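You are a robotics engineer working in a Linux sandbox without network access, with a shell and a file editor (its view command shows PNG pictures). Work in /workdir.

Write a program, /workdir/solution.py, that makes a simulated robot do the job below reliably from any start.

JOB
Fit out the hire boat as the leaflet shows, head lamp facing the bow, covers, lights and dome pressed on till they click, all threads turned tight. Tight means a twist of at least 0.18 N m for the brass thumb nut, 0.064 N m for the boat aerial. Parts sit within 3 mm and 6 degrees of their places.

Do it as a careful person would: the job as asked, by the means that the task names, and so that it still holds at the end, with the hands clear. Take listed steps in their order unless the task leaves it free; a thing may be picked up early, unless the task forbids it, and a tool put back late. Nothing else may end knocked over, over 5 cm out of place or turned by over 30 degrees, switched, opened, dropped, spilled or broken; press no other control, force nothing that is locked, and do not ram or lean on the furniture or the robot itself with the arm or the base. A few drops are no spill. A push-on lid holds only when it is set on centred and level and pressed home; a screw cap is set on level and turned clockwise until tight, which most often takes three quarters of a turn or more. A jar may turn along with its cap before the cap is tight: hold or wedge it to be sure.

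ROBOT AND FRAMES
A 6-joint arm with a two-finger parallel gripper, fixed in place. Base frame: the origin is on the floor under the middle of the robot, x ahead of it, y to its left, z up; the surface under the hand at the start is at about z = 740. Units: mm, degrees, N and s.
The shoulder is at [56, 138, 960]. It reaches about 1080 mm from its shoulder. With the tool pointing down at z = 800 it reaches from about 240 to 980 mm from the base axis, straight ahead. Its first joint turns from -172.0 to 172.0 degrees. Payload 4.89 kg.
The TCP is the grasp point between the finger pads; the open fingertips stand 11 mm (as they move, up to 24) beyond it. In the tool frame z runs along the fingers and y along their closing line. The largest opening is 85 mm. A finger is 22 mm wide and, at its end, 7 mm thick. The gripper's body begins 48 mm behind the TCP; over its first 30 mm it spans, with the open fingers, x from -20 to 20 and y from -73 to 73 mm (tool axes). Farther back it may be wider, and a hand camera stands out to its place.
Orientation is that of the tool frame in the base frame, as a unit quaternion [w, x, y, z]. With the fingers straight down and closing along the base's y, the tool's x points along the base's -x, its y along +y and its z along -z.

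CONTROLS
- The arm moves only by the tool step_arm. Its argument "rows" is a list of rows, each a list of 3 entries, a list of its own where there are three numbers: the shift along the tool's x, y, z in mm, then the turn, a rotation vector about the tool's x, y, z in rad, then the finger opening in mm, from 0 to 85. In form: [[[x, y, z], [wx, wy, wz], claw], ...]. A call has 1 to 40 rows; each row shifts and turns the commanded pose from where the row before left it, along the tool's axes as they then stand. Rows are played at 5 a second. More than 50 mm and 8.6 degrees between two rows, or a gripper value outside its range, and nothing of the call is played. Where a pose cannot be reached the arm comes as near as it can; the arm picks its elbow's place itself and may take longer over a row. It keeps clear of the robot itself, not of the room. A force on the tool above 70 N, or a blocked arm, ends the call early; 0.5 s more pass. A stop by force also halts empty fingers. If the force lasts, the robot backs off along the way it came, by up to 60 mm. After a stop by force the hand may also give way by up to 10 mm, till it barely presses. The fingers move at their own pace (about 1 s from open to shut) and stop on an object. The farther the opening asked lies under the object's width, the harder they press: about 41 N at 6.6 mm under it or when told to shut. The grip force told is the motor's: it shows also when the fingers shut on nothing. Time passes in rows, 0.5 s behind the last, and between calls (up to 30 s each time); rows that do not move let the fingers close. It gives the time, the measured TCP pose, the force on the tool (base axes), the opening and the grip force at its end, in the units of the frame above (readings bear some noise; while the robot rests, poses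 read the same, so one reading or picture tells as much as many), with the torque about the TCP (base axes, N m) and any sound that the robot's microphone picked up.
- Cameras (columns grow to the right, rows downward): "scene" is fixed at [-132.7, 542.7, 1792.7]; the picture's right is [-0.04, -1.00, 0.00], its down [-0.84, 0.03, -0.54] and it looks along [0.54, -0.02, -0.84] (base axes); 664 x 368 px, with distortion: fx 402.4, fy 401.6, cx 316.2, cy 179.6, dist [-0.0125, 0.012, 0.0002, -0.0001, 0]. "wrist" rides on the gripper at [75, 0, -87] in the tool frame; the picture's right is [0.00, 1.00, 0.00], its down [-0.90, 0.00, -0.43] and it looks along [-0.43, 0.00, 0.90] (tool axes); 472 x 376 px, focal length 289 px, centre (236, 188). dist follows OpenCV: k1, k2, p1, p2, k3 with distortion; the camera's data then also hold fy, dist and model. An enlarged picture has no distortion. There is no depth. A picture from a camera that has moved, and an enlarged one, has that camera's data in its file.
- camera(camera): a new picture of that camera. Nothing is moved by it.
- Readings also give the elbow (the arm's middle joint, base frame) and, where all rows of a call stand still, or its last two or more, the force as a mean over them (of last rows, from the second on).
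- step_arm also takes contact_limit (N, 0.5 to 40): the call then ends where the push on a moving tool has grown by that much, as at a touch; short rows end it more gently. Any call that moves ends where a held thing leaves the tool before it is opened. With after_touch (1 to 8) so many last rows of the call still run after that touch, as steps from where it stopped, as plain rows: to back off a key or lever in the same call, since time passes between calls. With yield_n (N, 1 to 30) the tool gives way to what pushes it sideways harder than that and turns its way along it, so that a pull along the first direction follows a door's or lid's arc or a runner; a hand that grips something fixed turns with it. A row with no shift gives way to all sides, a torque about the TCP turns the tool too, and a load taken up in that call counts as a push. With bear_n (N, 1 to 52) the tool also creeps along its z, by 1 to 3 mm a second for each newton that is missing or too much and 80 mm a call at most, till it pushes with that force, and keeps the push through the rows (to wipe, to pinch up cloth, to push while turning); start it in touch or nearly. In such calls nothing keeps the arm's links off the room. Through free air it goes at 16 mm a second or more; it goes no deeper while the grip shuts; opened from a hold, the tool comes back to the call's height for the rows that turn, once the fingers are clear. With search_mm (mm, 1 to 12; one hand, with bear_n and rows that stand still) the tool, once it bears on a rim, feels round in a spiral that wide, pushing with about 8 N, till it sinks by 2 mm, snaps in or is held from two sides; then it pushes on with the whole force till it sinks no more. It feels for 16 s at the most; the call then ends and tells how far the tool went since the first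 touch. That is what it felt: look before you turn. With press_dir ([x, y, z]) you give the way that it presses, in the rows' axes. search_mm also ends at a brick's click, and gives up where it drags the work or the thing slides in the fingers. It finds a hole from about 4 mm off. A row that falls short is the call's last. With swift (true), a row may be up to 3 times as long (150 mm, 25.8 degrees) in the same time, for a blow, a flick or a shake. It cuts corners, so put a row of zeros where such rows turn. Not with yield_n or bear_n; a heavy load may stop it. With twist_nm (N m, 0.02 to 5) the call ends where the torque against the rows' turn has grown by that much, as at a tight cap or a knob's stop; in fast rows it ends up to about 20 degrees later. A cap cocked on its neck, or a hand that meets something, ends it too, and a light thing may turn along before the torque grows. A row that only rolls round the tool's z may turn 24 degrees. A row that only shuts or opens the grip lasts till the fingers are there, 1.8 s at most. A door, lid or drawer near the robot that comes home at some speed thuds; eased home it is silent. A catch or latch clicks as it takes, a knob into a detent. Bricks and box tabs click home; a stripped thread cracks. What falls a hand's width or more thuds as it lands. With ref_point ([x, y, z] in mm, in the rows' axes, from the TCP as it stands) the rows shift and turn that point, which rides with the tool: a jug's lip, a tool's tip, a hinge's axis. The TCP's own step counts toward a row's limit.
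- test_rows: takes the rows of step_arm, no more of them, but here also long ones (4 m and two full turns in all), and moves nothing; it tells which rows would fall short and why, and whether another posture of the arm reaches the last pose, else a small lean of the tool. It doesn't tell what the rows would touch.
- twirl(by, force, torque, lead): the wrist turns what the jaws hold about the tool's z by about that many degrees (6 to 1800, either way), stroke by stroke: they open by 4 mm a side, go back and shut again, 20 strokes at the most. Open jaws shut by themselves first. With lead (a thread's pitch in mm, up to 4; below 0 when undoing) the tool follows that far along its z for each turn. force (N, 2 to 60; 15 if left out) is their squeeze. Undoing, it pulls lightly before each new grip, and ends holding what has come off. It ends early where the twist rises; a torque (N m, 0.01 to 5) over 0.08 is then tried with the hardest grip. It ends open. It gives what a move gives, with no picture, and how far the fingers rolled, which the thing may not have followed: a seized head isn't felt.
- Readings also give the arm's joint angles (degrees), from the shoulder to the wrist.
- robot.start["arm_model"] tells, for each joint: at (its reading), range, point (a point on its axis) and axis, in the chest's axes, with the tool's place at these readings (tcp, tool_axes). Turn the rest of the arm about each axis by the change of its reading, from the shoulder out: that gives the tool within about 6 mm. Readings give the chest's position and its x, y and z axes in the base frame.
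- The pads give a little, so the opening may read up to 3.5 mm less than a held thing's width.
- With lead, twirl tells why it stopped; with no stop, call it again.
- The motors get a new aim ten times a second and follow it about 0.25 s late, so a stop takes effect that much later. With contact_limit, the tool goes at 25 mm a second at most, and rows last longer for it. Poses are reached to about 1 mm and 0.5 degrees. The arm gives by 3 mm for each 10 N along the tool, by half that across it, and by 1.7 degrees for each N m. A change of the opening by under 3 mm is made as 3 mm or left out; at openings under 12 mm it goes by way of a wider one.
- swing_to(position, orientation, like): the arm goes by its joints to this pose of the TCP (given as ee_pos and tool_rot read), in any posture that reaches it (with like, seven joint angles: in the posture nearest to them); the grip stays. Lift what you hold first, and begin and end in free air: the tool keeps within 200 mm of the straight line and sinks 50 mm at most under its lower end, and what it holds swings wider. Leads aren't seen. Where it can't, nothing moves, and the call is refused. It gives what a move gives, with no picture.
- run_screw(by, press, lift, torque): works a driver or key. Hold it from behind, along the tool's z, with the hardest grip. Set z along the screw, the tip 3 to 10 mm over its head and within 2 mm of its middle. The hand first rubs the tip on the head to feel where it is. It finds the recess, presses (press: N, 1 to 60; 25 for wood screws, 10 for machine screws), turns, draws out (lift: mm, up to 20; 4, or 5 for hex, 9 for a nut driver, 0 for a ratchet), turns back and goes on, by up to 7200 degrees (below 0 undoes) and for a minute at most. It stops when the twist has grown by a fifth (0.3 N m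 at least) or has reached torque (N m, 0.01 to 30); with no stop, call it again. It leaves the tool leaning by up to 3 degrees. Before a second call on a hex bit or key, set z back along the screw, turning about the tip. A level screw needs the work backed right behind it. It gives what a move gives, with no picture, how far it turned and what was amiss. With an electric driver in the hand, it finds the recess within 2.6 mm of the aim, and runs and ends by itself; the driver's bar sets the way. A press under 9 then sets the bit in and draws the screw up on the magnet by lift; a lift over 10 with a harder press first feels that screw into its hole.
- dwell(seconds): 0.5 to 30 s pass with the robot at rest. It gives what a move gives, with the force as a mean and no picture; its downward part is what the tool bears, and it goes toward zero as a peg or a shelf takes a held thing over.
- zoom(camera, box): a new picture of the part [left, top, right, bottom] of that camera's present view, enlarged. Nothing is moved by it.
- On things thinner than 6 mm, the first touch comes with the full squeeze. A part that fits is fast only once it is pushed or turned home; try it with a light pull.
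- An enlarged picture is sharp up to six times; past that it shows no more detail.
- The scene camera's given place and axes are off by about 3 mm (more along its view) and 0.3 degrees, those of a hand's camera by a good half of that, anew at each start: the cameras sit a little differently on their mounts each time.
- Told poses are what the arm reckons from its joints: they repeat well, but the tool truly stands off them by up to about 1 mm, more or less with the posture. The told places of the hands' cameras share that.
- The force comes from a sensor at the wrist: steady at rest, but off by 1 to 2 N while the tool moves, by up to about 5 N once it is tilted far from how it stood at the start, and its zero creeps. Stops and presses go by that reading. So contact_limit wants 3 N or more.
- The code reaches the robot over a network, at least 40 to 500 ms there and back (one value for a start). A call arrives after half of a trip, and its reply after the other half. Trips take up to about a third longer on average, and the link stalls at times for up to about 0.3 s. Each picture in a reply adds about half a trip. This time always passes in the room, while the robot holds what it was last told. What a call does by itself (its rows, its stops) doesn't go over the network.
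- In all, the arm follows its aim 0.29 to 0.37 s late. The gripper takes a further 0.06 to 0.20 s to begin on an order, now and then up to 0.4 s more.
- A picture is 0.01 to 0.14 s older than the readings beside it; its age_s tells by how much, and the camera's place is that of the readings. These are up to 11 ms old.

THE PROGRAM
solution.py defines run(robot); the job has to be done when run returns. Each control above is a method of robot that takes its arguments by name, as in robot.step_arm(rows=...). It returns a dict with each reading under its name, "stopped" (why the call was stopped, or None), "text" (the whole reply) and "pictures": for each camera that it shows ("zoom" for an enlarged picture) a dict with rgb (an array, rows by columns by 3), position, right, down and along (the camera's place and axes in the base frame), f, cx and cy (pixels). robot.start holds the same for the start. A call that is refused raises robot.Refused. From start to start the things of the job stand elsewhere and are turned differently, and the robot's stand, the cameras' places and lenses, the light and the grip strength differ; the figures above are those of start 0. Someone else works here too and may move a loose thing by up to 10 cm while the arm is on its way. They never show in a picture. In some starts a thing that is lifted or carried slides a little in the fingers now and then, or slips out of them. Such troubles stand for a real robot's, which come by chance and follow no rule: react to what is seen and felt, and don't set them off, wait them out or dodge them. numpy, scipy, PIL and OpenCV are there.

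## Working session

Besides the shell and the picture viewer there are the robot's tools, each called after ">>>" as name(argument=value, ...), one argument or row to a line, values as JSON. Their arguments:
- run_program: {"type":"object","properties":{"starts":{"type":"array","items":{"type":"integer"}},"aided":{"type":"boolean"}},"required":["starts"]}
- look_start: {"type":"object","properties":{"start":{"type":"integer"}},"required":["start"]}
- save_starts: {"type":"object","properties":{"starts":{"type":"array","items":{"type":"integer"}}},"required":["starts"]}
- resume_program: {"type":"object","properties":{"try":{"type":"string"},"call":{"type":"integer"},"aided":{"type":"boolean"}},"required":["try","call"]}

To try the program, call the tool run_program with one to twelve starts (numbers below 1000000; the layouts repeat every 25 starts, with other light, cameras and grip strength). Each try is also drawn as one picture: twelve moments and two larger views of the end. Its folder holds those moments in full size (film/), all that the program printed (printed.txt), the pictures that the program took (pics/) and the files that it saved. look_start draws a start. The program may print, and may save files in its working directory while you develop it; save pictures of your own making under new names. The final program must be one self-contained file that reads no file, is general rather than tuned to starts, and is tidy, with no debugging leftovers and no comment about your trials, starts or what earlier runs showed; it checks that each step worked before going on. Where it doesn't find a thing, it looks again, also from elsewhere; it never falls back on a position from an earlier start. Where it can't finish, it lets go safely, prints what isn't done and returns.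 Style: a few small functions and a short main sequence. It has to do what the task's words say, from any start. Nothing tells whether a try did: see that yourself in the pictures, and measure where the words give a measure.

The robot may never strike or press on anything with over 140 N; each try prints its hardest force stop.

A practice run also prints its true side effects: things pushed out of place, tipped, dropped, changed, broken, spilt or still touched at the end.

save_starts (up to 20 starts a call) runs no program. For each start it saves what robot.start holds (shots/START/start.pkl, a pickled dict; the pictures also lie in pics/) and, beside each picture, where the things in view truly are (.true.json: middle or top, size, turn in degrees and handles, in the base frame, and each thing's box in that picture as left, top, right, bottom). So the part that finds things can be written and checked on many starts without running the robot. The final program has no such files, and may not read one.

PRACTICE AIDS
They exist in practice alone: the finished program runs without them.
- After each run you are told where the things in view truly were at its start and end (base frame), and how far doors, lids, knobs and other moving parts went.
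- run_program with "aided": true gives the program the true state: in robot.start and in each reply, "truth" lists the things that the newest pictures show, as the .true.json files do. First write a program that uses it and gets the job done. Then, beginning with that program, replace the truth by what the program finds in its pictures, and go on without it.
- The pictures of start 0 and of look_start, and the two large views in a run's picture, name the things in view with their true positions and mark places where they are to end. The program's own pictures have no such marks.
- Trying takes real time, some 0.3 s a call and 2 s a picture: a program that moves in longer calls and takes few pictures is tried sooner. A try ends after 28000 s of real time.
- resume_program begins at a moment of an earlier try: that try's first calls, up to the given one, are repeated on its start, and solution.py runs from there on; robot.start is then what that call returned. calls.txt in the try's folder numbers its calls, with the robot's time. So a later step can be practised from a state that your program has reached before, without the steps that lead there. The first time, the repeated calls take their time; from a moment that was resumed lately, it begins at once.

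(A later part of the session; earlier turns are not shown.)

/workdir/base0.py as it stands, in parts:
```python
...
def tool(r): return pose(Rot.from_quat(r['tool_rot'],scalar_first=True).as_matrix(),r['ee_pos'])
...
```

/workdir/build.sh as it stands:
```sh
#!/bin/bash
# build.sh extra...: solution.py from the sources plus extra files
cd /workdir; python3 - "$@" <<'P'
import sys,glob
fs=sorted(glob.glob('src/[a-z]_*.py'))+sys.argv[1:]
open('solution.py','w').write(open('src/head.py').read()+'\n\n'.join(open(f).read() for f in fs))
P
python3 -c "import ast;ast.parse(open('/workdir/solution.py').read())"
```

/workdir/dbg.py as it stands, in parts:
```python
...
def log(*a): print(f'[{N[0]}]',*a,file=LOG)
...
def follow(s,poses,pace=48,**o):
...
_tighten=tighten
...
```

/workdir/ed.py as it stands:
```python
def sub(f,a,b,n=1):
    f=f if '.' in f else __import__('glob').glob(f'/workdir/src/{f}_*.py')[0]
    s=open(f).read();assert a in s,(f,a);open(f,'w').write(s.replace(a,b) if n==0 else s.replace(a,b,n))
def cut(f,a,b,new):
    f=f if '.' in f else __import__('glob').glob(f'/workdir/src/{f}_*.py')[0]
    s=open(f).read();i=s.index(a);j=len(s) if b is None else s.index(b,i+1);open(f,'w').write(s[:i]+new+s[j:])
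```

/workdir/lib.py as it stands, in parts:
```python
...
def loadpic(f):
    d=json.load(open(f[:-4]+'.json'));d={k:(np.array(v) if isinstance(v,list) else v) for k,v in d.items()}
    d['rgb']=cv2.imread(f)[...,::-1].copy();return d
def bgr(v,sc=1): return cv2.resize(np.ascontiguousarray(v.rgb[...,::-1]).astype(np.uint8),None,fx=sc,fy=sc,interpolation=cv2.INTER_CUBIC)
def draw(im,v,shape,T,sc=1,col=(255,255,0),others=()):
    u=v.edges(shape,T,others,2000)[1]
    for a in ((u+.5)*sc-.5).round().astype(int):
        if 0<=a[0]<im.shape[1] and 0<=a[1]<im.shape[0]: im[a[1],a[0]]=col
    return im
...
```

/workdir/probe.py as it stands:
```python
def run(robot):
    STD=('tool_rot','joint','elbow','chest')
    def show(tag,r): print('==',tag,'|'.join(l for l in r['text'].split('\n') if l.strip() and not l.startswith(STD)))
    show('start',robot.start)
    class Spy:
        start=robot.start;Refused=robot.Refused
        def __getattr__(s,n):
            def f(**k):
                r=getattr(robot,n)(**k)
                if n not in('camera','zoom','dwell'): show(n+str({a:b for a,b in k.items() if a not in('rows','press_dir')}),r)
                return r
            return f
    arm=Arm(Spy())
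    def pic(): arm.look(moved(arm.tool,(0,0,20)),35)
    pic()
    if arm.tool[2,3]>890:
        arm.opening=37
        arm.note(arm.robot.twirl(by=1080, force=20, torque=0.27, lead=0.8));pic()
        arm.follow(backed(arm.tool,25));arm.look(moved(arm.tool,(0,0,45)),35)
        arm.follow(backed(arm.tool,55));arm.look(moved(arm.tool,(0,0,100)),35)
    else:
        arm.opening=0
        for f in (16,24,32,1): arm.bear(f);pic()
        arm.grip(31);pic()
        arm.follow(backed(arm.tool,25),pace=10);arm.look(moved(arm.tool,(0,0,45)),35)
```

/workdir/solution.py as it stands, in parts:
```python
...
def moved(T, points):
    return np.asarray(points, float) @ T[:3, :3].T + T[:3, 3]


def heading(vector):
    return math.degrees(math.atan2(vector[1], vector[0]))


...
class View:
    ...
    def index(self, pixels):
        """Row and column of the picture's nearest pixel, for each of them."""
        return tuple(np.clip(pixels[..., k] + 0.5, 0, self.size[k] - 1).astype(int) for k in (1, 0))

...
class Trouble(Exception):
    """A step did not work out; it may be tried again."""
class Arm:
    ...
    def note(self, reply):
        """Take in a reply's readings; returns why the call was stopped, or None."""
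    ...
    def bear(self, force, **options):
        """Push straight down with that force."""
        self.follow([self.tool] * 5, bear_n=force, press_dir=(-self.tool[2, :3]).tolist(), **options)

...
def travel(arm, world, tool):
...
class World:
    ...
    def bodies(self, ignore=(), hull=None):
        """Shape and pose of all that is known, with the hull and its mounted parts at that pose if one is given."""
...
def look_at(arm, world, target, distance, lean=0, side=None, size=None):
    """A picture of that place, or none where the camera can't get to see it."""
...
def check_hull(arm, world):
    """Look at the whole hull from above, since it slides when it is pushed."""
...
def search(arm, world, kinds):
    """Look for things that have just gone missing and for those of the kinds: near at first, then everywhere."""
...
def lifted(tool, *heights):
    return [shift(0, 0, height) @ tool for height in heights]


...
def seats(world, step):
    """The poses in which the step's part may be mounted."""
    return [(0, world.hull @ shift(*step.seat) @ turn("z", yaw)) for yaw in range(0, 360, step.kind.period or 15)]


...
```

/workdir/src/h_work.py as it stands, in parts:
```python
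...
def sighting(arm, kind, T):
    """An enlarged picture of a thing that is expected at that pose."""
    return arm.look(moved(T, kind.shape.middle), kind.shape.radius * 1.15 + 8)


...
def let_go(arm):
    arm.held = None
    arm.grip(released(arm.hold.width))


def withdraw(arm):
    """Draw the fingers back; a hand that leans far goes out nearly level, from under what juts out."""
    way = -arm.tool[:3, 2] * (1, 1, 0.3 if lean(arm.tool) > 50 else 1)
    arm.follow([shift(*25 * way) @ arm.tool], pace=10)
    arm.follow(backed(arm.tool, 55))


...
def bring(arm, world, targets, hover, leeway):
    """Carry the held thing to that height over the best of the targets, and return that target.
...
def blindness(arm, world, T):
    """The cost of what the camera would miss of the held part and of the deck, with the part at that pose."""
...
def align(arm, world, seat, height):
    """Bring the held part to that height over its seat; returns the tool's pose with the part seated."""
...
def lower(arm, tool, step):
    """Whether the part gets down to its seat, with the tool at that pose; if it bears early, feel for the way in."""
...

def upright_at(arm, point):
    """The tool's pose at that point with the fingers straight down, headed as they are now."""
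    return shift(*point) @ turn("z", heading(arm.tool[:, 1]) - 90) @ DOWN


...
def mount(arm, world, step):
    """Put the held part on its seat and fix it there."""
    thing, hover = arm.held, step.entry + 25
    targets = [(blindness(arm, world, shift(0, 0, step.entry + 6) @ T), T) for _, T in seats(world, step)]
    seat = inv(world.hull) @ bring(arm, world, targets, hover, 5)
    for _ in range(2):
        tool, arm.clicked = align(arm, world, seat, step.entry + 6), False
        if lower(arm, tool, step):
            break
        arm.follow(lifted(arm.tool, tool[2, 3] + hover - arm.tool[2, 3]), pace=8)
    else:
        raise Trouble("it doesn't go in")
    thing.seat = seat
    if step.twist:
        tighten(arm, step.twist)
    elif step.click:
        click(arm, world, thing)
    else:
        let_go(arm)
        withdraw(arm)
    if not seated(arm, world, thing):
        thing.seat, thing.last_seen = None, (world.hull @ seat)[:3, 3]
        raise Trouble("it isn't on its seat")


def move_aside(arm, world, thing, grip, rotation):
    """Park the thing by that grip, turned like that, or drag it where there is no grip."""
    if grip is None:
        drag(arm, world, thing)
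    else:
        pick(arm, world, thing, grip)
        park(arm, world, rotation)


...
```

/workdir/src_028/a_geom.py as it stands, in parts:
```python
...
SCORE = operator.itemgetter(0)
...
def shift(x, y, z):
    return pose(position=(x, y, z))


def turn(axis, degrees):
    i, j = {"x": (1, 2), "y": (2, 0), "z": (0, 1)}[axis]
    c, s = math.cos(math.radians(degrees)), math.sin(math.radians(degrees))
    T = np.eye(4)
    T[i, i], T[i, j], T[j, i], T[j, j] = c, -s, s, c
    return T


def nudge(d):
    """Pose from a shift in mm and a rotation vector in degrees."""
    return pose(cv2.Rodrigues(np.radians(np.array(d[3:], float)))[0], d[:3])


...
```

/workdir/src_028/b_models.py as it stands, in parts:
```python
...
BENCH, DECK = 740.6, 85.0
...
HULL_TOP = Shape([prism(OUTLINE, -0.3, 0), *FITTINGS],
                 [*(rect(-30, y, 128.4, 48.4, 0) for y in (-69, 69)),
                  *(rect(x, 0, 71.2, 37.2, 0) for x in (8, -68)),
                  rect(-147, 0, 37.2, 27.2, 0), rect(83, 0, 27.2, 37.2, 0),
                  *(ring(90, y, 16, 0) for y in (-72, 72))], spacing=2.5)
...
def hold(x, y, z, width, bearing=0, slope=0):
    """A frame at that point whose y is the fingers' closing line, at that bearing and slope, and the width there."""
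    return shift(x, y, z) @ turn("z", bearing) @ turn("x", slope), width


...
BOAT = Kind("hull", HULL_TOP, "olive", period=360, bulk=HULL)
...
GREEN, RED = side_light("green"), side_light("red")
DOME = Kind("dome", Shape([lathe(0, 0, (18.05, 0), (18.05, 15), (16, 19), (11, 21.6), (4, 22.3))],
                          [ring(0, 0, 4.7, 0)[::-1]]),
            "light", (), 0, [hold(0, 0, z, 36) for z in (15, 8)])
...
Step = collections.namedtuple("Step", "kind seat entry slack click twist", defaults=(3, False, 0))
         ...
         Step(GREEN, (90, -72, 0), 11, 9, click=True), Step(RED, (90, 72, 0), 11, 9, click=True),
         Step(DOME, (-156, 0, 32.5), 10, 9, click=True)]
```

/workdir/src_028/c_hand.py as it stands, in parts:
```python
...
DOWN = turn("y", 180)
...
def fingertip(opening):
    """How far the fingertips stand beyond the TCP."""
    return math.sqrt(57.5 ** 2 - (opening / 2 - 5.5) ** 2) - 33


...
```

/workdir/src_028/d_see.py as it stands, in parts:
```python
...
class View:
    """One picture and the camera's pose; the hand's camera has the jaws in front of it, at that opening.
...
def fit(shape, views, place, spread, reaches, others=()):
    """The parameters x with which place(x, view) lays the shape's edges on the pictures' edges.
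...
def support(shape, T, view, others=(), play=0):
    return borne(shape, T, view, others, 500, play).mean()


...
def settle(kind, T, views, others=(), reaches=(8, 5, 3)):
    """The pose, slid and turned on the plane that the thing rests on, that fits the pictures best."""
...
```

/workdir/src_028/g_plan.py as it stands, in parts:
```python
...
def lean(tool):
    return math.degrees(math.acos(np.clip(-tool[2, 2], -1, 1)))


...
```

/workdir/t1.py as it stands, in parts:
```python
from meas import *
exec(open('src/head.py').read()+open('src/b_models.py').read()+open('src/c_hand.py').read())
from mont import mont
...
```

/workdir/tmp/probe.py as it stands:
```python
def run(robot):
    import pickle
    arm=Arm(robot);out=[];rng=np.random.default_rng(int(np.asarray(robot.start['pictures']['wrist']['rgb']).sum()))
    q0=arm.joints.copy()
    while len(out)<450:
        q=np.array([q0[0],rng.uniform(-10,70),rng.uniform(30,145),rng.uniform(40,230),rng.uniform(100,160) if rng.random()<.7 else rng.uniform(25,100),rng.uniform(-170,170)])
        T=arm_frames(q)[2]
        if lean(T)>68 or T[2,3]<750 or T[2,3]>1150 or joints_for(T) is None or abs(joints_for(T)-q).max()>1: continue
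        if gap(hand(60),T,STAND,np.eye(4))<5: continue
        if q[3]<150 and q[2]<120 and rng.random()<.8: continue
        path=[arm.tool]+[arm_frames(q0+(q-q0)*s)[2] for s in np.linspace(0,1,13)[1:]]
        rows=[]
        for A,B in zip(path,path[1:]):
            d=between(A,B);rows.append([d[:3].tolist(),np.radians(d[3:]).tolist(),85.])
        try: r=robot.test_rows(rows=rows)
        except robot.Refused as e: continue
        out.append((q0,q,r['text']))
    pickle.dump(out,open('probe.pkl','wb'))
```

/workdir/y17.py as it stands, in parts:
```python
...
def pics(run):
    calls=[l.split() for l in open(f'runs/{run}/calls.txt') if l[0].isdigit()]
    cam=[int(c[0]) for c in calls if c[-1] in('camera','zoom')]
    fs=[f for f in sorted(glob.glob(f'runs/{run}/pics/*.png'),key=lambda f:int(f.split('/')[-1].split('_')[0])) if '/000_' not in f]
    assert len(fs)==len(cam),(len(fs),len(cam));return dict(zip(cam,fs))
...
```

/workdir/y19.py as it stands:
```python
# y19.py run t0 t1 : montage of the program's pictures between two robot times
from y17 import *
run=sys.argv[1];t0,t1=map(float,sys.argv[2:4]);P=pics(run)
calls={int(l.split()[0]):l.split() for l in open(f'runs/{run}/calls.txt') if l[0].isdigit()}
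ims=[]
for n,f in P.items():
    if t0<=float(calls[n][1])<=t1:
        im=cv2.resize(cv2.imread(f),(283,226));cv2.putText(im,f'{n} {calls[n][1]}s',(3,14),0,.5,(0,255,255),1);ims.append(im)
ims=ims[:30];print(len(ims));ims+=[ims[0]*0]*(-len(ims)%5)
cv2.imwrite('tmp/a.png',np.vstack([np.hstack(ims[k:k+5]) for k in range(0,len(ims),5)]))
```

```bash
cd /workdir; cat > z9.py <<'P'
from y17 import *
run='028_start194';P=pics(run);ks=sorted(P)
print([(k,P[k].split('/')[-1]) for k in ks[:8]])
ws=[k for k in ks if 'wrist' in P[k]]
views=[View(loadpic(P[k]),np.eye(4),85) for k in ws[2:5]]
hull=settle(BOAT,shift(655,-24,BENCH+DECK)@turn('z',89),views,(),(25,15,10))
x=fit(HULL_TOP,views,lambda x,view:view.camera@inv(nudge(x[6:]))@inv(view.camera)@hull@nudge(x[:6]),(10,10,.7,.2,.2,3,2,2,3,.3,.3,.3),(8,5,3,2))
print(x);corr=nudge(x[6:]);pickle.dump(corr,open('tmp/c194.pkl','wb'))
for k in ks[-9:]:
    v=View(loadpic(P[k]),corr,23);print(k,P[k].split('/')[-1],v.tool[:3,3],round(lean(v.tool),1))
ims=[]
for k in (721,725,729,733):
    v=View(loadpic(P[k]),corr,23);pads=shift(0,0,fingertip(22.8)-8);res=[]
    for depth in (13,10,7):
      for dx in (-3,0,3):
        st=inv(shift(0,0,16)@DOWN@shift(dx,0,depth-fingertip(23)))
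        for pitch in (.01,5):
            place=lambda x,_=None:v.tool@pads@nudge(x)@inv(pads)@st
            T=place(fit(GREEN.shape,[v],place,(4,.5,3,.02,pitch,.02),(4,3,2,1.5,1),()))
            H=inv(v.tool)@T;res.append((round(support(GREEN.shape,T,v),2),tuple(H[:3,3].round(1)),round(math.degrees(math.asin(H[0,2])),1),T))
    res.sort(key=SCORE,reverse=True);print(k);[print('  ',r[0],np.array(r[1]),r[2]) for r in res[:18:2]]
    ims.append(draw(bgr(v),v,GREEN.shape,res[0][3]))
cv2.imwrite('tmp/a.png',np.hstack(ims))
P
python3 z9.py; grep -h "seated?" runs/02[67]_*/log.txt runs/01[6-9]_*/log.txt | awk '{print $3,$4}' | sort | uniq -c
```

```text
[(1, '001_wrist.png'), (3, '003_wrist.png'), (4, '004_scene.png'), (7, '008_wrist.png'), (10, '012_wrist.png'), (13, '016_wrist.png'), (16, '019_wrist.png'), (19, '023_wrist.png')]
[ 0.37  0.16 -0.1  -0.13  0.13 -0.1  -0.82  0.13 -1.98  0.1  -0.02  0.02]
713 766_wrist.png [ 572.3  -401.66  870.82] 0.1
714 767_zoom.png [ 572.3  -401.66  870.73] 0.1
721 774_zoom.png [ 572.92 -402.11  830.3 ] 0.0
725 778_zoom.png [730.71  63.93 892.57] 0.2
726 779_wrist.png [730.7   63.93 892.58] 0.2
729 782_zoom.png [731.99  65.22 873.19] 0.2
730 783_wrist.png [732.    65.22 873.18] 0.2
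733 786_zoom.png [731.92  64.93 874.36] 0.6
734 787_wrist.png [731.92  64.93 874.36] 0.6
721
   0.96 [-0.5 -0.1 29.6] -0.0
   0.96 [-0.5 -0.2 29.5] -0.0
   0.96 [-0.5 -0.2 29.6] -0.0
   0.96 [-0.5 -0.2 29.6] -0.0
   0.96 [-0.6 -0.2 29.7] -0.0
   0.96 [-0.6 -0.1 29.7] -0.0
   0.96 [-0.8 -0.2 30.1] -0.0
   0.96 [-0.7 -0.1 30.2] -1.2
   0.96 [-0.6 -0.1 30.4] -2.0
725
   0.96 [-0.4 -0.2 29.3] -0.0
   0.96 [-0.6 -0.1 30.1] -1.8
   0.95 [-0.8 -0.1 30.4] -1.1
   0.95 [-0.8 -0.1 30.3] -1.1
   0.94 [-0.7 -0.2 30.1] -1.0
   0.94 [-0.8 -0.2 30.1] -0.0
   0.94 [-0.7 -0.1 30.3] -1.2
   0.93 [-1.  -0.1 30.8] -1.4
   0.76 [ 0.4 -0.3 28.2] 14.3
729
   0.94 [-0.8 -0.2 30.1] -0.0
   0.94 [-0.8 -0.2 30.1] -0.0
   0.94 [-0.8 -0.1 30.1] -0.0
   0.94 [-0.9 -0.1 30.3] -0.0
   0.94 [-0.9 -0.1 30.4] -0.0
   0.94 [-0.9 -0.1 30.3] -0.0
   0.94 [-1.3 -0.2 31.1] -0.0
   0.94 [-1.1 -0.1 31. ] -1.6
   0.94 [-1.1 -0.1 31.2] -2.1
733
   0.94 [-0.9 -0.1 30.3] -0.0
   0.94 [-0.9 -0.1 30.4] -0.0
   0.94 [-1.  -0.1 30.5] -0.0
   0.94 [-1.3 -0.2 31.1] -0.0
   0.94 [-1.  -0.2 30.4] -0.0
   0.93 [-0.9 -0.1 30.7] -1.2
   0.93 [-1.  -0.1 30.9] -1.3
   0.93 [-1.  -0.1 31. ] -1.8
   0.93 [-1.1 -0.1 31.2] -2.2
      2 False 11
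      1 True 11
      1 True 5
      5 True 8
```

View /workdir/tmp/a.png

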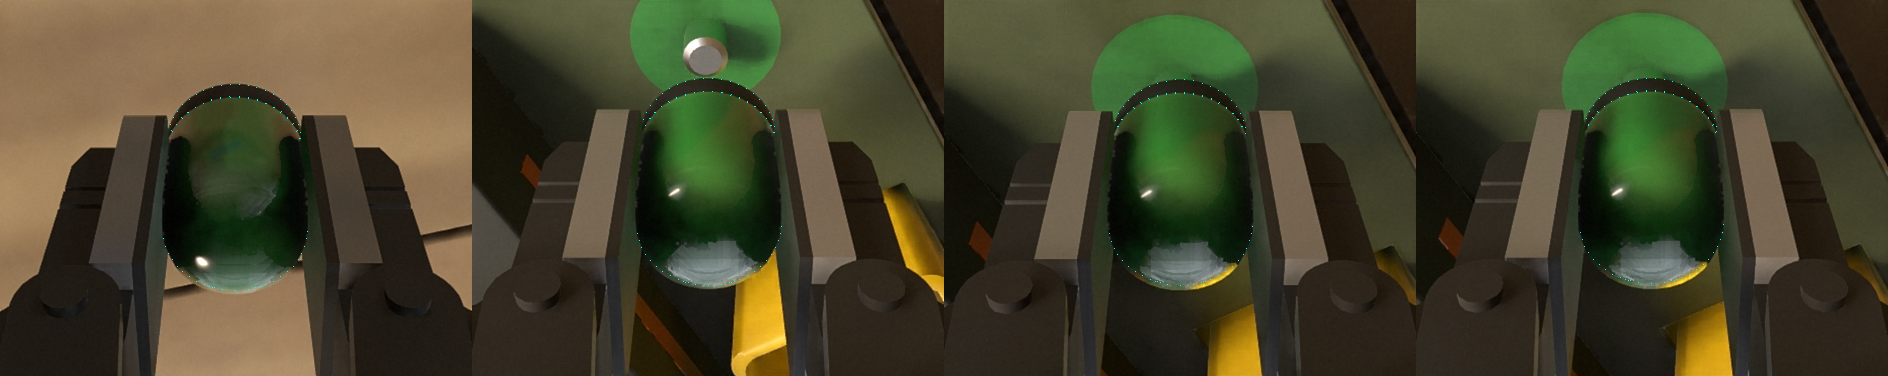

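```bash
cd /workdir; cat > z10.py <<'P'
from y17 import *
run=sys.argv[1];P=pics(run)
calls=[l.split() for l in open(f'runs/{run}/calls.txt') if l[0].isdigit()]
# runs of >=6 step_arm calls without a picture
out=[];cur=[]
for c in calls:
    if c[-1] in('step_arm','twirl'): cur.append(c)
    else:
        if len(cur)>=7: out.append((cur[0][0],cur[0][1],len(cur),' '.join('%.0f'%(float(b[1])-float(a[1])) for a,b in zip(cur,cur[1:]))))
        cur=[]
for o in out: print(*o)
P
python3 z10.py 028_start191; head -3 runs/028_start191/calls.txt; ls runs/028_start191/film; grep -v "step_arm$\|dwell$\|camera$\|zoom$\|twirl$" runs/028_start191/calls.txt | head
```

```text
230 369.5 8 2 19 2 1 1 1 1
247 409.2 7 2 1 2 2 2 4
294 495.2 8 2 4 2 1 1 1 1
326 538.6 7 3 2 2 1 1 1
481 845.1 14 3 2 2 1 17 2 1 2 2 2 2 1 1
601 1012.9 11 2 2 1 66 63 34 12 1 1 1
663 1273.1 11 2 2 1 66 65 37 12 2 1 1
706 1496.9 13 2 18 2 1 1 1 62 22 12 1 1 1
743 1653.4 8 2 6 2 1 2 1 1
806 1771.9 12 1 5 2 1 14 2 1 17 2 1 2
833 1831.0 14 2 8 2 1 17 2 1 17 2 1 2 9 2
951 2130.4 8 2 5 2 1 2 1 1
991 2186.0 7 2 2 2 1 1 1
1064 2295.7 8 2 2 2 2 1 1 1
1295 2736.3 19 2 18 2 1 2 2 2 2 1 1 1 2 1 2 2 2 1 1
1342 2815.4 11 2 5 2 1 2 2 2 2 1 1
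1 0.1 s camera
2 1.3 s dwell
3 1.5 s camera
00_0s.png
01_50s.png
02_133s.png
03_240s.png
04_390s.png
05_608s.png
06_893s.png
07_1146s.png
08_1445s.png
09_1881s.png
10_2325s.png
11_2837s.png
```

```bash
cd /workdir; python3 y19.py 028_start191 1655 2135
```

```text
30
```

View /workdir/tmp/a.png

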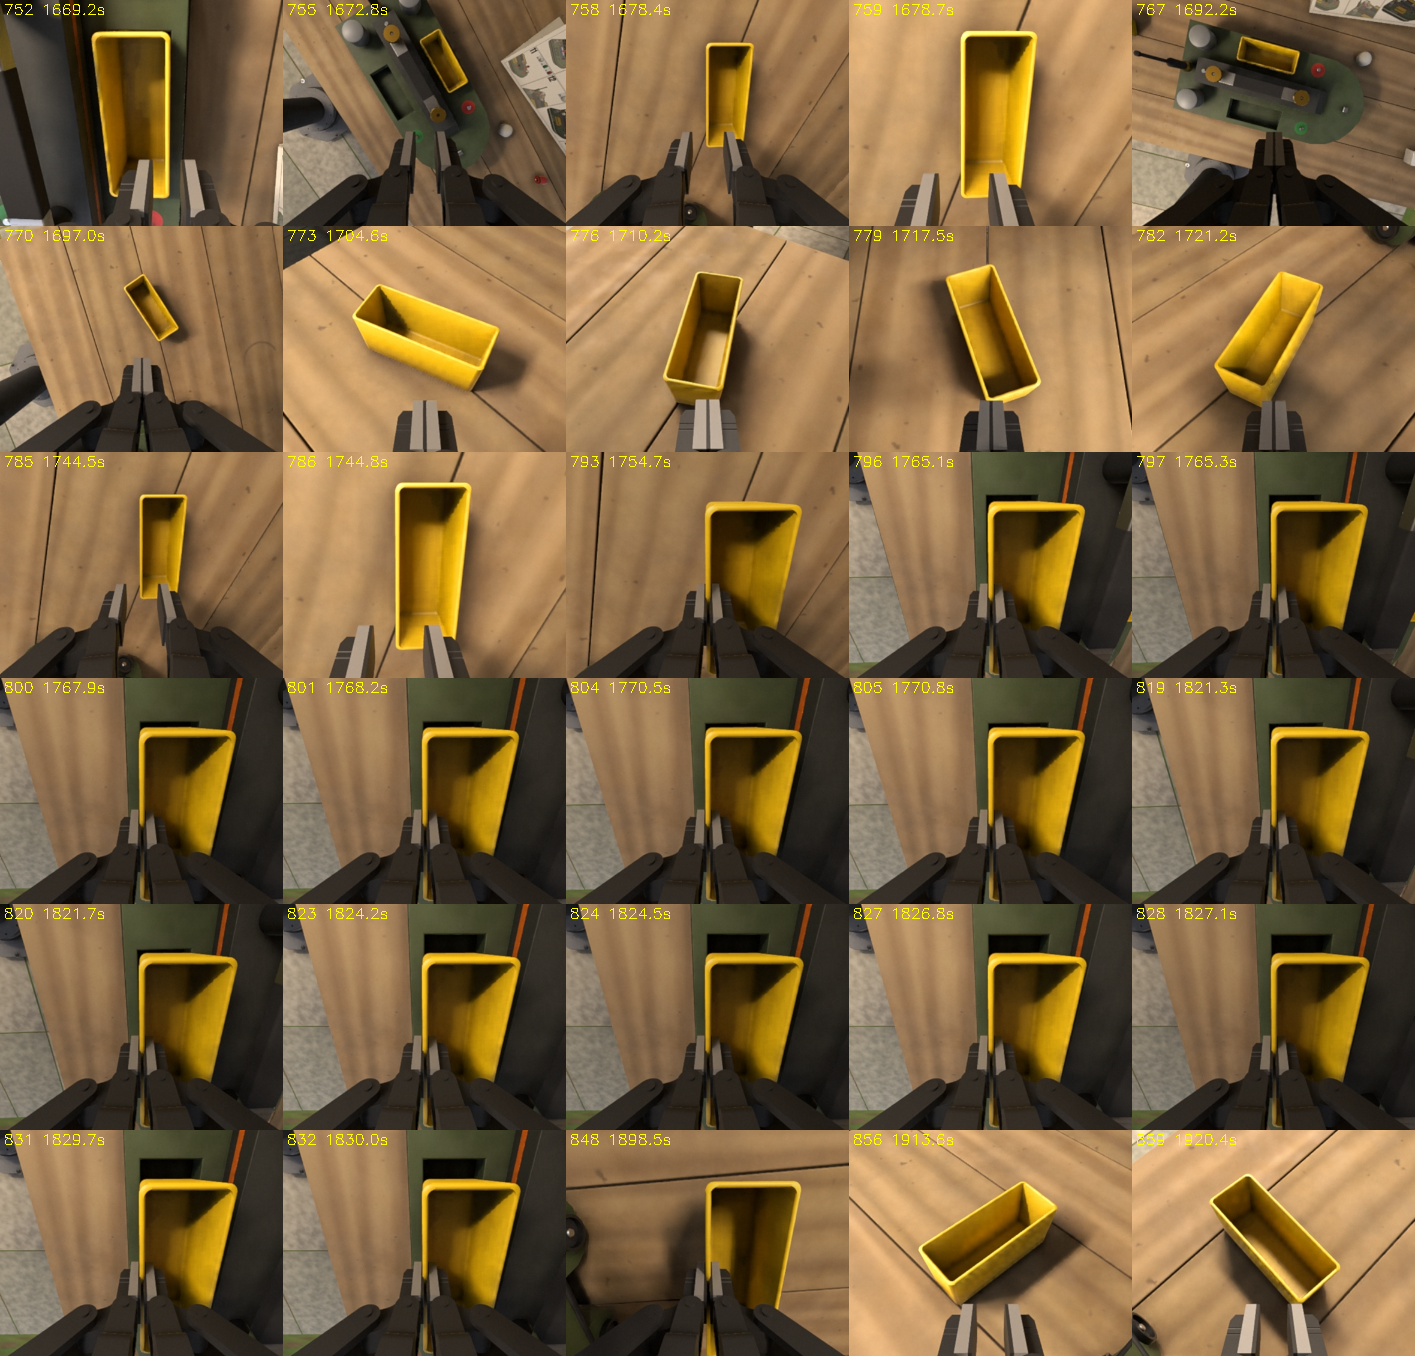

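```bash
cd /workdir; cat ed.py; python3 - <<'P'
from ed import sub,cut
f='src/h_work.py'
s=open(f).read()
a=s.index('def upright_at(');b=s.index('def move_aside(')
new='''def insert(arm, world, step):
    """Carry the held part to its seat and lower it onto it; returns the seat's pose in the hull's frame."""
    hover = step.entry + 25
    targets = [(blindness(arm, world, shift(0, 0, step.entry + 6) @ T), T) for _, T in seats(world, step)]
    seat = inv(world.hull) @ bring(arm, world, targets, hover, 5)
    for _ in range(2):
        tool, arm.clicked = align(arm, world, seat, step.entry + 6), False
        if lower(arm, tool, step):
            return seat
        arm.follow(lifted(arm.tool, tool[2, 3] + hover - arm.tool[2, 3]), pace=8)
    raise Trouble("it doesn't go in")


def upright_at(arm, point):
    """The tool's pose at that point with the fingers straight down, headed as they are now."""
    return shift(*point) @ turn("z", heading(arm.tool[:, 1]) - 90) @ DOWN


def press(arm, forces, **options):
    """Whether a click is heard while pushing ever harder; then the push is eased off."""
    for force in forces:
        if not arm.clicked:
            arm.bear(force, **options)
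    arm.bear(1)
    return arm.clicked


def snap(arm):
    """Whether the held part clicks home, if need be after feeling for the peg, on whose top it may bear."""
    return press(arm, (16, 24, 32)) or press(arm, (32,), search_mm=3.5)


def press_top(arm, world, top):
    """Whether the part with its top at that point clicks home under the closed fingers, which can push harder."""
    tool, arm.opening = upright_at(arm, top + (0, 0, fingertip(0))), 0
    travel(arm, world, *lifted(tool, 25))
    arm.follow(lifted(tool, -4), pace=2, contact_limit=5)
    press(arm, (30, 42, 52, 52))
    withdraw(arm)
    return arm.clicked


def tighten(arm, step):
    """Whether the part, gripped deep from straight above, turns till the twist rises at once on a further try."""
    frame, width = step.kind.holds[0]
    height = min(inv(arm.in_hand)[2, 3], frame[2, 3] + fingertip(width) - 11)
    tool = upright_at(arm, moved(arm.tool @ arm.in_hand, (0, 0, height)))
    let_go(arm)
    arm.follow([tool], pace=2)
    for _ in range(8):
        reply = arm.robot.twirl(by=1080, force=20, torque=1.5 * step.twist, lead=0.8)
        if "twist" in (arm.note(reply) or "") and float(re.search(r"rolled: (\\S+)", reply["text"])[1]) < 60:
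            return True
    return False


def seated(arm, world, thing, rise):
    """Whether a picture from here shows the part that high on its seat, or else closer ones from other sides."""
    def shown(view):
        T, others = world.hull @ seat, world.bodies([thing])
        offset = fit(shape, [view], lambda x, _: shift(*x) @ T, (1, 1, 1), (3, 2, 1.5, 1), others)
        return norm(offset) < 6 and support(shape, shift(*offset) @ T, view, others) > 0.35
    shape, seat = thing.kind.shape, shift(0, 0, rise) @ thing.seat
    if shown(sighting(arm, thing.kind, world.hull @ seat)):
        return True
    check_hull(arm, world)
    return any(shown(view) for side in (0, 120, 240)
               for view in look_at(arm, world, moved(world.hull @ seat, shape.middle), 300, 30, side, shape.radius + 20))


def mount(arm, world, step):
    """Put the held part on its seat, fix it there, and see that it has stayed."""
    thing = arm.held
    thing.seat = insert(arm, world, step)
    fixed = tighten(arm, step) if step.twist else not step.click or snap(arm)
    top = np.r_[(arm.tool @ arm.in_hand)[:2, 3], (world.hull @ thing.seat)[2, 3] + thing.shape.high[2]]
    let_go(arm)
    withdraw(arm)
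    for presses_left in (2, 1, 0):
        if not seated(arm, world, thing, 0 if fixed else step.slack / 2):
            thing.seat, thing.last_seen = None, (world.hull @ thing.seat)[:3, 3]
            raise Trouble("it isn't on its seat")
        if fixed:
            return
        if step.twist or not presses_left:
            raise Trouble("it doesn't get tight" if step.twist else "no click was heard")
        fixed = press_top(arm, world, top)


'''
open(f,'w').write(s[:a]+new+s[b:])
sub('src/b_models.py','Step(DOME, (-156, 0, 32.5), 10, 9, click=True)','Step(DOME, (-156, 0, 32.5), 10, 6.5, click=True)')
P
./build.sh; awk 'length>120' solution.py; sed -n 120,200p dbg.py; cat mk.sh
```

```text
def sub(f,a,b,n=1):
    f=f if '.' in f else __import__('glob').glob(f'/workdir/src/{f}_*.py')[0]
    s=open(f).read();assert a in s,(f,a);open(f,'w').write(s.replace(a,b) if n==0 else s.replace(a,b,n))
def cut(f,a,b,new):
    f=f if '.' in f else __import__('glob').glob(f'/workdir/src/{f}_*.py')[0]
    s=open(f).read();i=s.index(a);j=len(s) if b is None else s.index(b,i+1);open(f,'w').write(s[:i]+new+s[j:])
               for view in look_at(arm, world, moved(world.hull @ seat, shape.middle), 300, 30, side, shape.radius + 20))
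        if k is not None and k<37:
            log('  FORCED DROP after',round(CUR['drop']));CUR['drop']=None
            r=s.robot.step_arm(rows=rows[:k+3]);s.opening=rows[k][2];r['stopped']='the held thing left the tool';s.note(r)
    return _follow(s,poses,pace,**o)
Arm.follow=follow
_run=run
def run(robot):
    robot=Spy(robot);RNG.seed(int(np.asarray(robot.start['pictures']['wrist']['rgb']).sum()))
    try:
        if RESUME:
            N[0]=RESUME[2]
            arm,world=Arm(robot),World()
            arm.correction,arm.opening,world.hull,world.card,world.area,world.ground,P=pickle.load(open(f'/workdir/runs/{RESUME[0]}/ck/{RESUME[1]}.pkl','rb'))
            for t,p in zip(world.things,P): t.pose,t.seat,t.last_seen=p
            for step in STEPS[RESUME[1]:]: do_step(arm,world,step)
        else:
            del STEPS_END[:]
            _run(robot)
    except Exception: log(''.join(l for l in traceback.format_exc().splitlines(True) if '^^' not in l and 'in g' not in l and 'r=f(' not in l)[-700:]);print('EXC')
    log('end clock',CUR.get('clock'),'real',time.time()-T0)
STEPS_END=[]
class Skip(Exception): pass
_plan=plan
def plan(*a):
    if time.time()-CUR['t0']>1000: raise Skip('too long')
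    try: return _plan(*a)
    except Trouble:
        CUR['lost']+=1
        if DROP[0] and CUR['lost']>0: raise Skip('not found')
        raise
_do=do_step
def do_step(arm,world,step):
    i=STEPS.index(step)
    if i in ONLY and not (i in NEEDS and NEEDS[i] in CUR.setdefault('failed',[])):
        try: return _do(arm,world,step)
        except (Trouble,Skip) as e:
            if arm.held or not DROP[0] and not isinstance(e,Skip): raise
            log('GAVE UP',e)
            for t in world.missing():
                if t.kind is step.kind and sum(u.seat is not None for u in world.things)<=i: t.seat=shift(0,0,-2000);break
    CUR.setdefault('failed',[]).append(i)
NEEDS={6:4,7:5,9:8,10:9,11:9,18:8}
_tighten=tighten
def tighten(arm,twist):
    if TWIRL: return _tighten(arm,twist)
    let_go(arm);withdraw(arm)
#!/bin/bash
# mk.sh [only] [try step]: development build
cd /workdir; L=${1:-range(19)}; R=None
if [ -n "$2" ]; then C=$(grep "== step $3 begins" runs/$2/log.txt | sed 's/.*call //'); R="('$2',$3,$C)"; echo "resume $2 call $C"; fi
echo "RESUME=$R;ONLY=$L;DROP=${DROP:-(0,60,330)};TWIRL=${TWIRL:-1}" > tmp/cfg.py; ./build.sh dbg.py tmp/cfg.py
```

```bash
cd /workdir; python3 - <<'P'
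from ed import sub,cut
sub('h','''    return any(shown(view) for side in (0, 120, 240)
               for view in look_at(arm, world, moved(world.hull @ seat, shape.middle), 300, 30, side, shape.radius + 20))
''','''    middle = moved(world.hull @ seat, shape.middle)
    return any(shown(view) for side in (0, 120, 240)
               for view in look_at(arm, world, middle, 300, 30, side, shape.radius + 20))
''')
cut('h','def mount(','    for presses_left','''def mount(arm, world, step):
    """Put the held part on its seat, fix it there, and see that it has stayed."""
    thing, seat = arm.held, insert(arm, world, step)
    fixed = tighten(arm, step) if step.twist else not step.click or snap(arm)
    top = np.r_[(arm.tool @ arm.in_hand)[:2, 3], (world.hull @ seat)[2, 3] + thing.shape.high[2]]
    let_go(arm)
    thing.seat = seat
    withdraw(arm)
''')
sub('h','thing.seat, thing.last_seen = None, (world.hull @ thing.seat)[:3, 3]','thing.seat, thing.last_seen = None, (world.hull @ seat)[:3, 3]')
sub('dbg.py','''def tighten(arm,twist):
    if TWIRL: return _tighten(arm,twist)
    let_go(arm);withdraw(arm)''','''def tighten(arm,step):
    log('  tighten from',round(inv(arm.in_hand)[2,3],1),'planned',round(arm.hold.tool[2,3],1))
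    return _tighten(arm,step) if TWIRL else True''')
sub('probe.py','''        for f in (16,24,32,1): arm.bear(f);pic()
''','''        print('snap',snap(arm));pic()
''')
P
./build.sh probe.py; awk 'length>120' src/*.py
```

```text
(no output)
```

>>> resume_program(
  try="028_start194",
  call=736,
)

```text
start 194: the program ran to its end; ended at 1747 s after 17 calls; force stops 0; side effects: none; picture: runs/031_start194/film.png
truly, at the start (base frame, mm): hire boat hull middle [655.0, -24.0, 827.0], turned 89.0 degrees; boat power pack middle [681.0, -405.0, 763.0], turned 65.0 degrees; boat power pack middle [579.0, -308.0, 763.0], turned 144.0 degrees; radio receiver middle [424.0, -461.0, 760.0], turned 119.0 degrees; speed controller middle [632.0, -617.0, 760.0], turned 81.0 degrees; drive motor middle [488.0, 517.0, 764.0], turned 179.0 degrees; drive motor middle [538.0, 410.0, 764.0], turned 126.0 degrees; bait hopper middle [663.0, 268.0, 767.0], turned -26.0 degrees; bait hopper middle [701.0, 446.0, 767.0], turned 99.0 degrees; boat cowl middle [456.0, 58.0, 761.0], turned -80.0 degrees; boat handle middle [441.0, -276.0, 761.0], turned -88.0 degrees; motor cover middle [395.0, 475.0, 760.0], turned 139.0 degrees; brass thumb nut middle [765.0, -597.0, 748.0], turned 86.0 degrees; brass thumb nut middle [448.0, -141.0, 748.0], turned -157.0 degrees; red side light middle [387.0, -135.0, 751.0], turned -120.0 degrees; green side light middle [530.0, -442.0, 751.0], turned -34.0 degrees
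truly, at the end (base frame, mm): hire boat hull middle [656.0, -24.0, 827.0], turned 89.0 degrees; bait hopper middle [724.0, -57.0, 827.0], turned -91.0 degrees; bait hopper middle [587.0, -53.0, 827.0], turned -91.0 degrees; boat cowl middle [657.0, -49.0, 846.0], turned 89.0 degrees; boat handle middle [657.0, -54.0, 879.0], turned 89.0 degrees; motor cover middle [720.0, -204.0, 845.0], turned 140.0 degrees; motor cover middle [584.0, -201.0, 845.0], turned 93.0 degrees; brass thumb nut middle [654.0, -139.0, 908.0], turned -141.0 degrees; brass thumb nut middle [658.0, 31.0, 908.0], turned -51.0 degrees; red side light middle [387.0, -135.0, 751.0], turned -120.0 degrees; green side light middle [730.0, 64.0, 839.0], turned -15.0 degrees; head lamp middle [660.0, 154.0, 840.0], turned 89.0 degrees; boat aerial middle [652.0, -232.0, 903.0], turned -26.0 degrees; positioning dome middle [678.0, -314.0, 751.0], turned -163.0 degrees
== start clock: 1723.3|ee_pos: [732.3, 64.8, 865.6]|contact_force: [0.3, 0.9, 1.0]|torque: [-0.08, 0.04, 0.0]|gripper_width: 22.8|gripper_force: 46.5|stopped in row 6: the force on the tool changed by as much as was asked; the commanded pose now lies on the row's line, as far along as the tool got
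== step_arm{'bear_n': 16} clock: 1727.0|ee_pos: [732.4, 64.7, 865.7]|contact_force: [-3.1, 1.0, 14.9]|mean force: [-2.9, 0.98, 14.11]|torque: [-0.06, 0.22, 0.0]|gripper_width: 22.8|gripper_force: 46.9
== step_arm{'bear_n': 24} clock: 1728.9|ee_pos: [732.5, 64.7, 865.5]|contact_force: [-4.9, 1.2, 23.2]|mean force: [-4.72, 1.11, 22.29]|torque: [-0.05, 0.31, 0.02]|gripper_width: 22.8|gripper_force: 47.1
== step_arm{'bear_n': 32} clock: 1730.8|ee_pos: [732.8, 64.9, 864.1]|contact_force: [-6.8, 1.9, 30.3]|mean force: [-6.04, 1.62, 29.13]|torque: [-0.04, 0.34, 0.0]|gripper_width: 22.8|gripper_force: 46.5
== step_arm{'bear_n': 1} clock: 1732.7|ee_pos: [732.7, 65.0, 864.0]|contact_force: [0.1, 0.8, 0.4]|mean force: [-1.09, 0.96, 6.67]|torque: [-0.12, 0.02, 0.0]|gripper_width: 22.8|gripper_force: 46.9
== step_arm{'bear_n': 32, 'search_mm': 3.5} clock: 1737.2|ee_pos: [731.2, 65.6, 853.3]|contact_force: [-1.6, 0.5, 3.9]|mean force: [-1.89, 0.94, 11.2]|torque: [-0.01, 0.0, 0.02]|gripper_width: 22.8|gripper_force: 46.9|the tool went since the first touch: [-1.2, 0.6, -10.6]|heard: snap|stopped in row 5: it sank and bears again, or is held from two sides; the commanded pose is now the measured one
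== step_arm{'bear_n': 1} clock: 1739.1|ee_pos: [731.2, 65.6, 853.3]|contact_force: [-0.5, 0.3, 2.7]|mean force: [-0.5, 0.5, 1.41]|torque: [-0.04, -0.01, 0.01]|gripper_width: 22.8|gripper_force: 47.2
snap True
== step_arm{} clock: 1742.1|ee_pos: [731.2, 65.7, 852.4]|contact_force: [0.2, 0.2, 0.3]|mean force: [0.08, 0.39, 0.65]|torque: [-0.02, 0.04, -0.01]|gripper_width: 31.2|gripper_force: 0.0
== step_arm{} clock: 1745.1|ee_pos: [731.9, 65.7, 877.3]|contact_force: [-0.2, 0.6, -0.5]|torque: [-0.1, -0.03, -0.02]|gripper_width: 31.2|gripper_force: 0.1
```

```bash
cd /workdir; python3 - <<'P'
import glob,collections
D=collections.defaultdict(list)
for f in sorted(glob.glob('runs/0[12][0-9]_start*/printed.txt')):
    r=f.split('/')[1];n=int(r[:3]);s=int(r.split('start')[1])
    if n in(17,19,20,26,27,28):
        t=open(f).read();D[s%25].append(f"{s}:{t.count('slipped')}/{len(t.strip().splitlines())}")
for k in sorted(D): print(k,*D[k])
P
./mk.sh; tail -1 solution.py
```

```text
0 50:0/1 75:0/0 125:1/4
1 51:0/4 101:0/1 126:0/0
2 52:0/7 102:4/6 127:0/2
3 53:0/0 103:0/0 128:1/2
4 54:0/1 79:0/1 129:0/1
5 55:0/1 105:0/2 130:4/9
6 56:3/8 106:1/2 131:6/6
7 57:0/9 107:0/2 132:1/4
8 58:0/0 83:5/5 133:4/4
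9 59:3/3 109:0/4 134:0/1
10 60:1/1 85:3/4 135:0/2
11 61:0/7 111:0/0 136:0/1
12 12:2/5 37:0/1 187:0/1
13 13:1/3 38:0/3 188:0/2
14 14:0/1 189:0/1
15 15:0/2 40:0/0 190:0/1
16 16:2/2 41:4/12 191:5/11
17 17:0/1 42:5/9 192:5/6
18 18:0/1 193:2/4
19 19:0/1 194:0/2
20 20:3/5 45:1/2 70:0/3 195:0/0
21 21:2/2 46:5/5
22 22:0/1 47:0/1 197:4/5
23 23:0/1 123:0/2 148:1/10 173:0/0 198:0/2
24 24:0/1
RESUME=None;ONLY=range(19);DROP=(0,60,330);TWIRL=1
```

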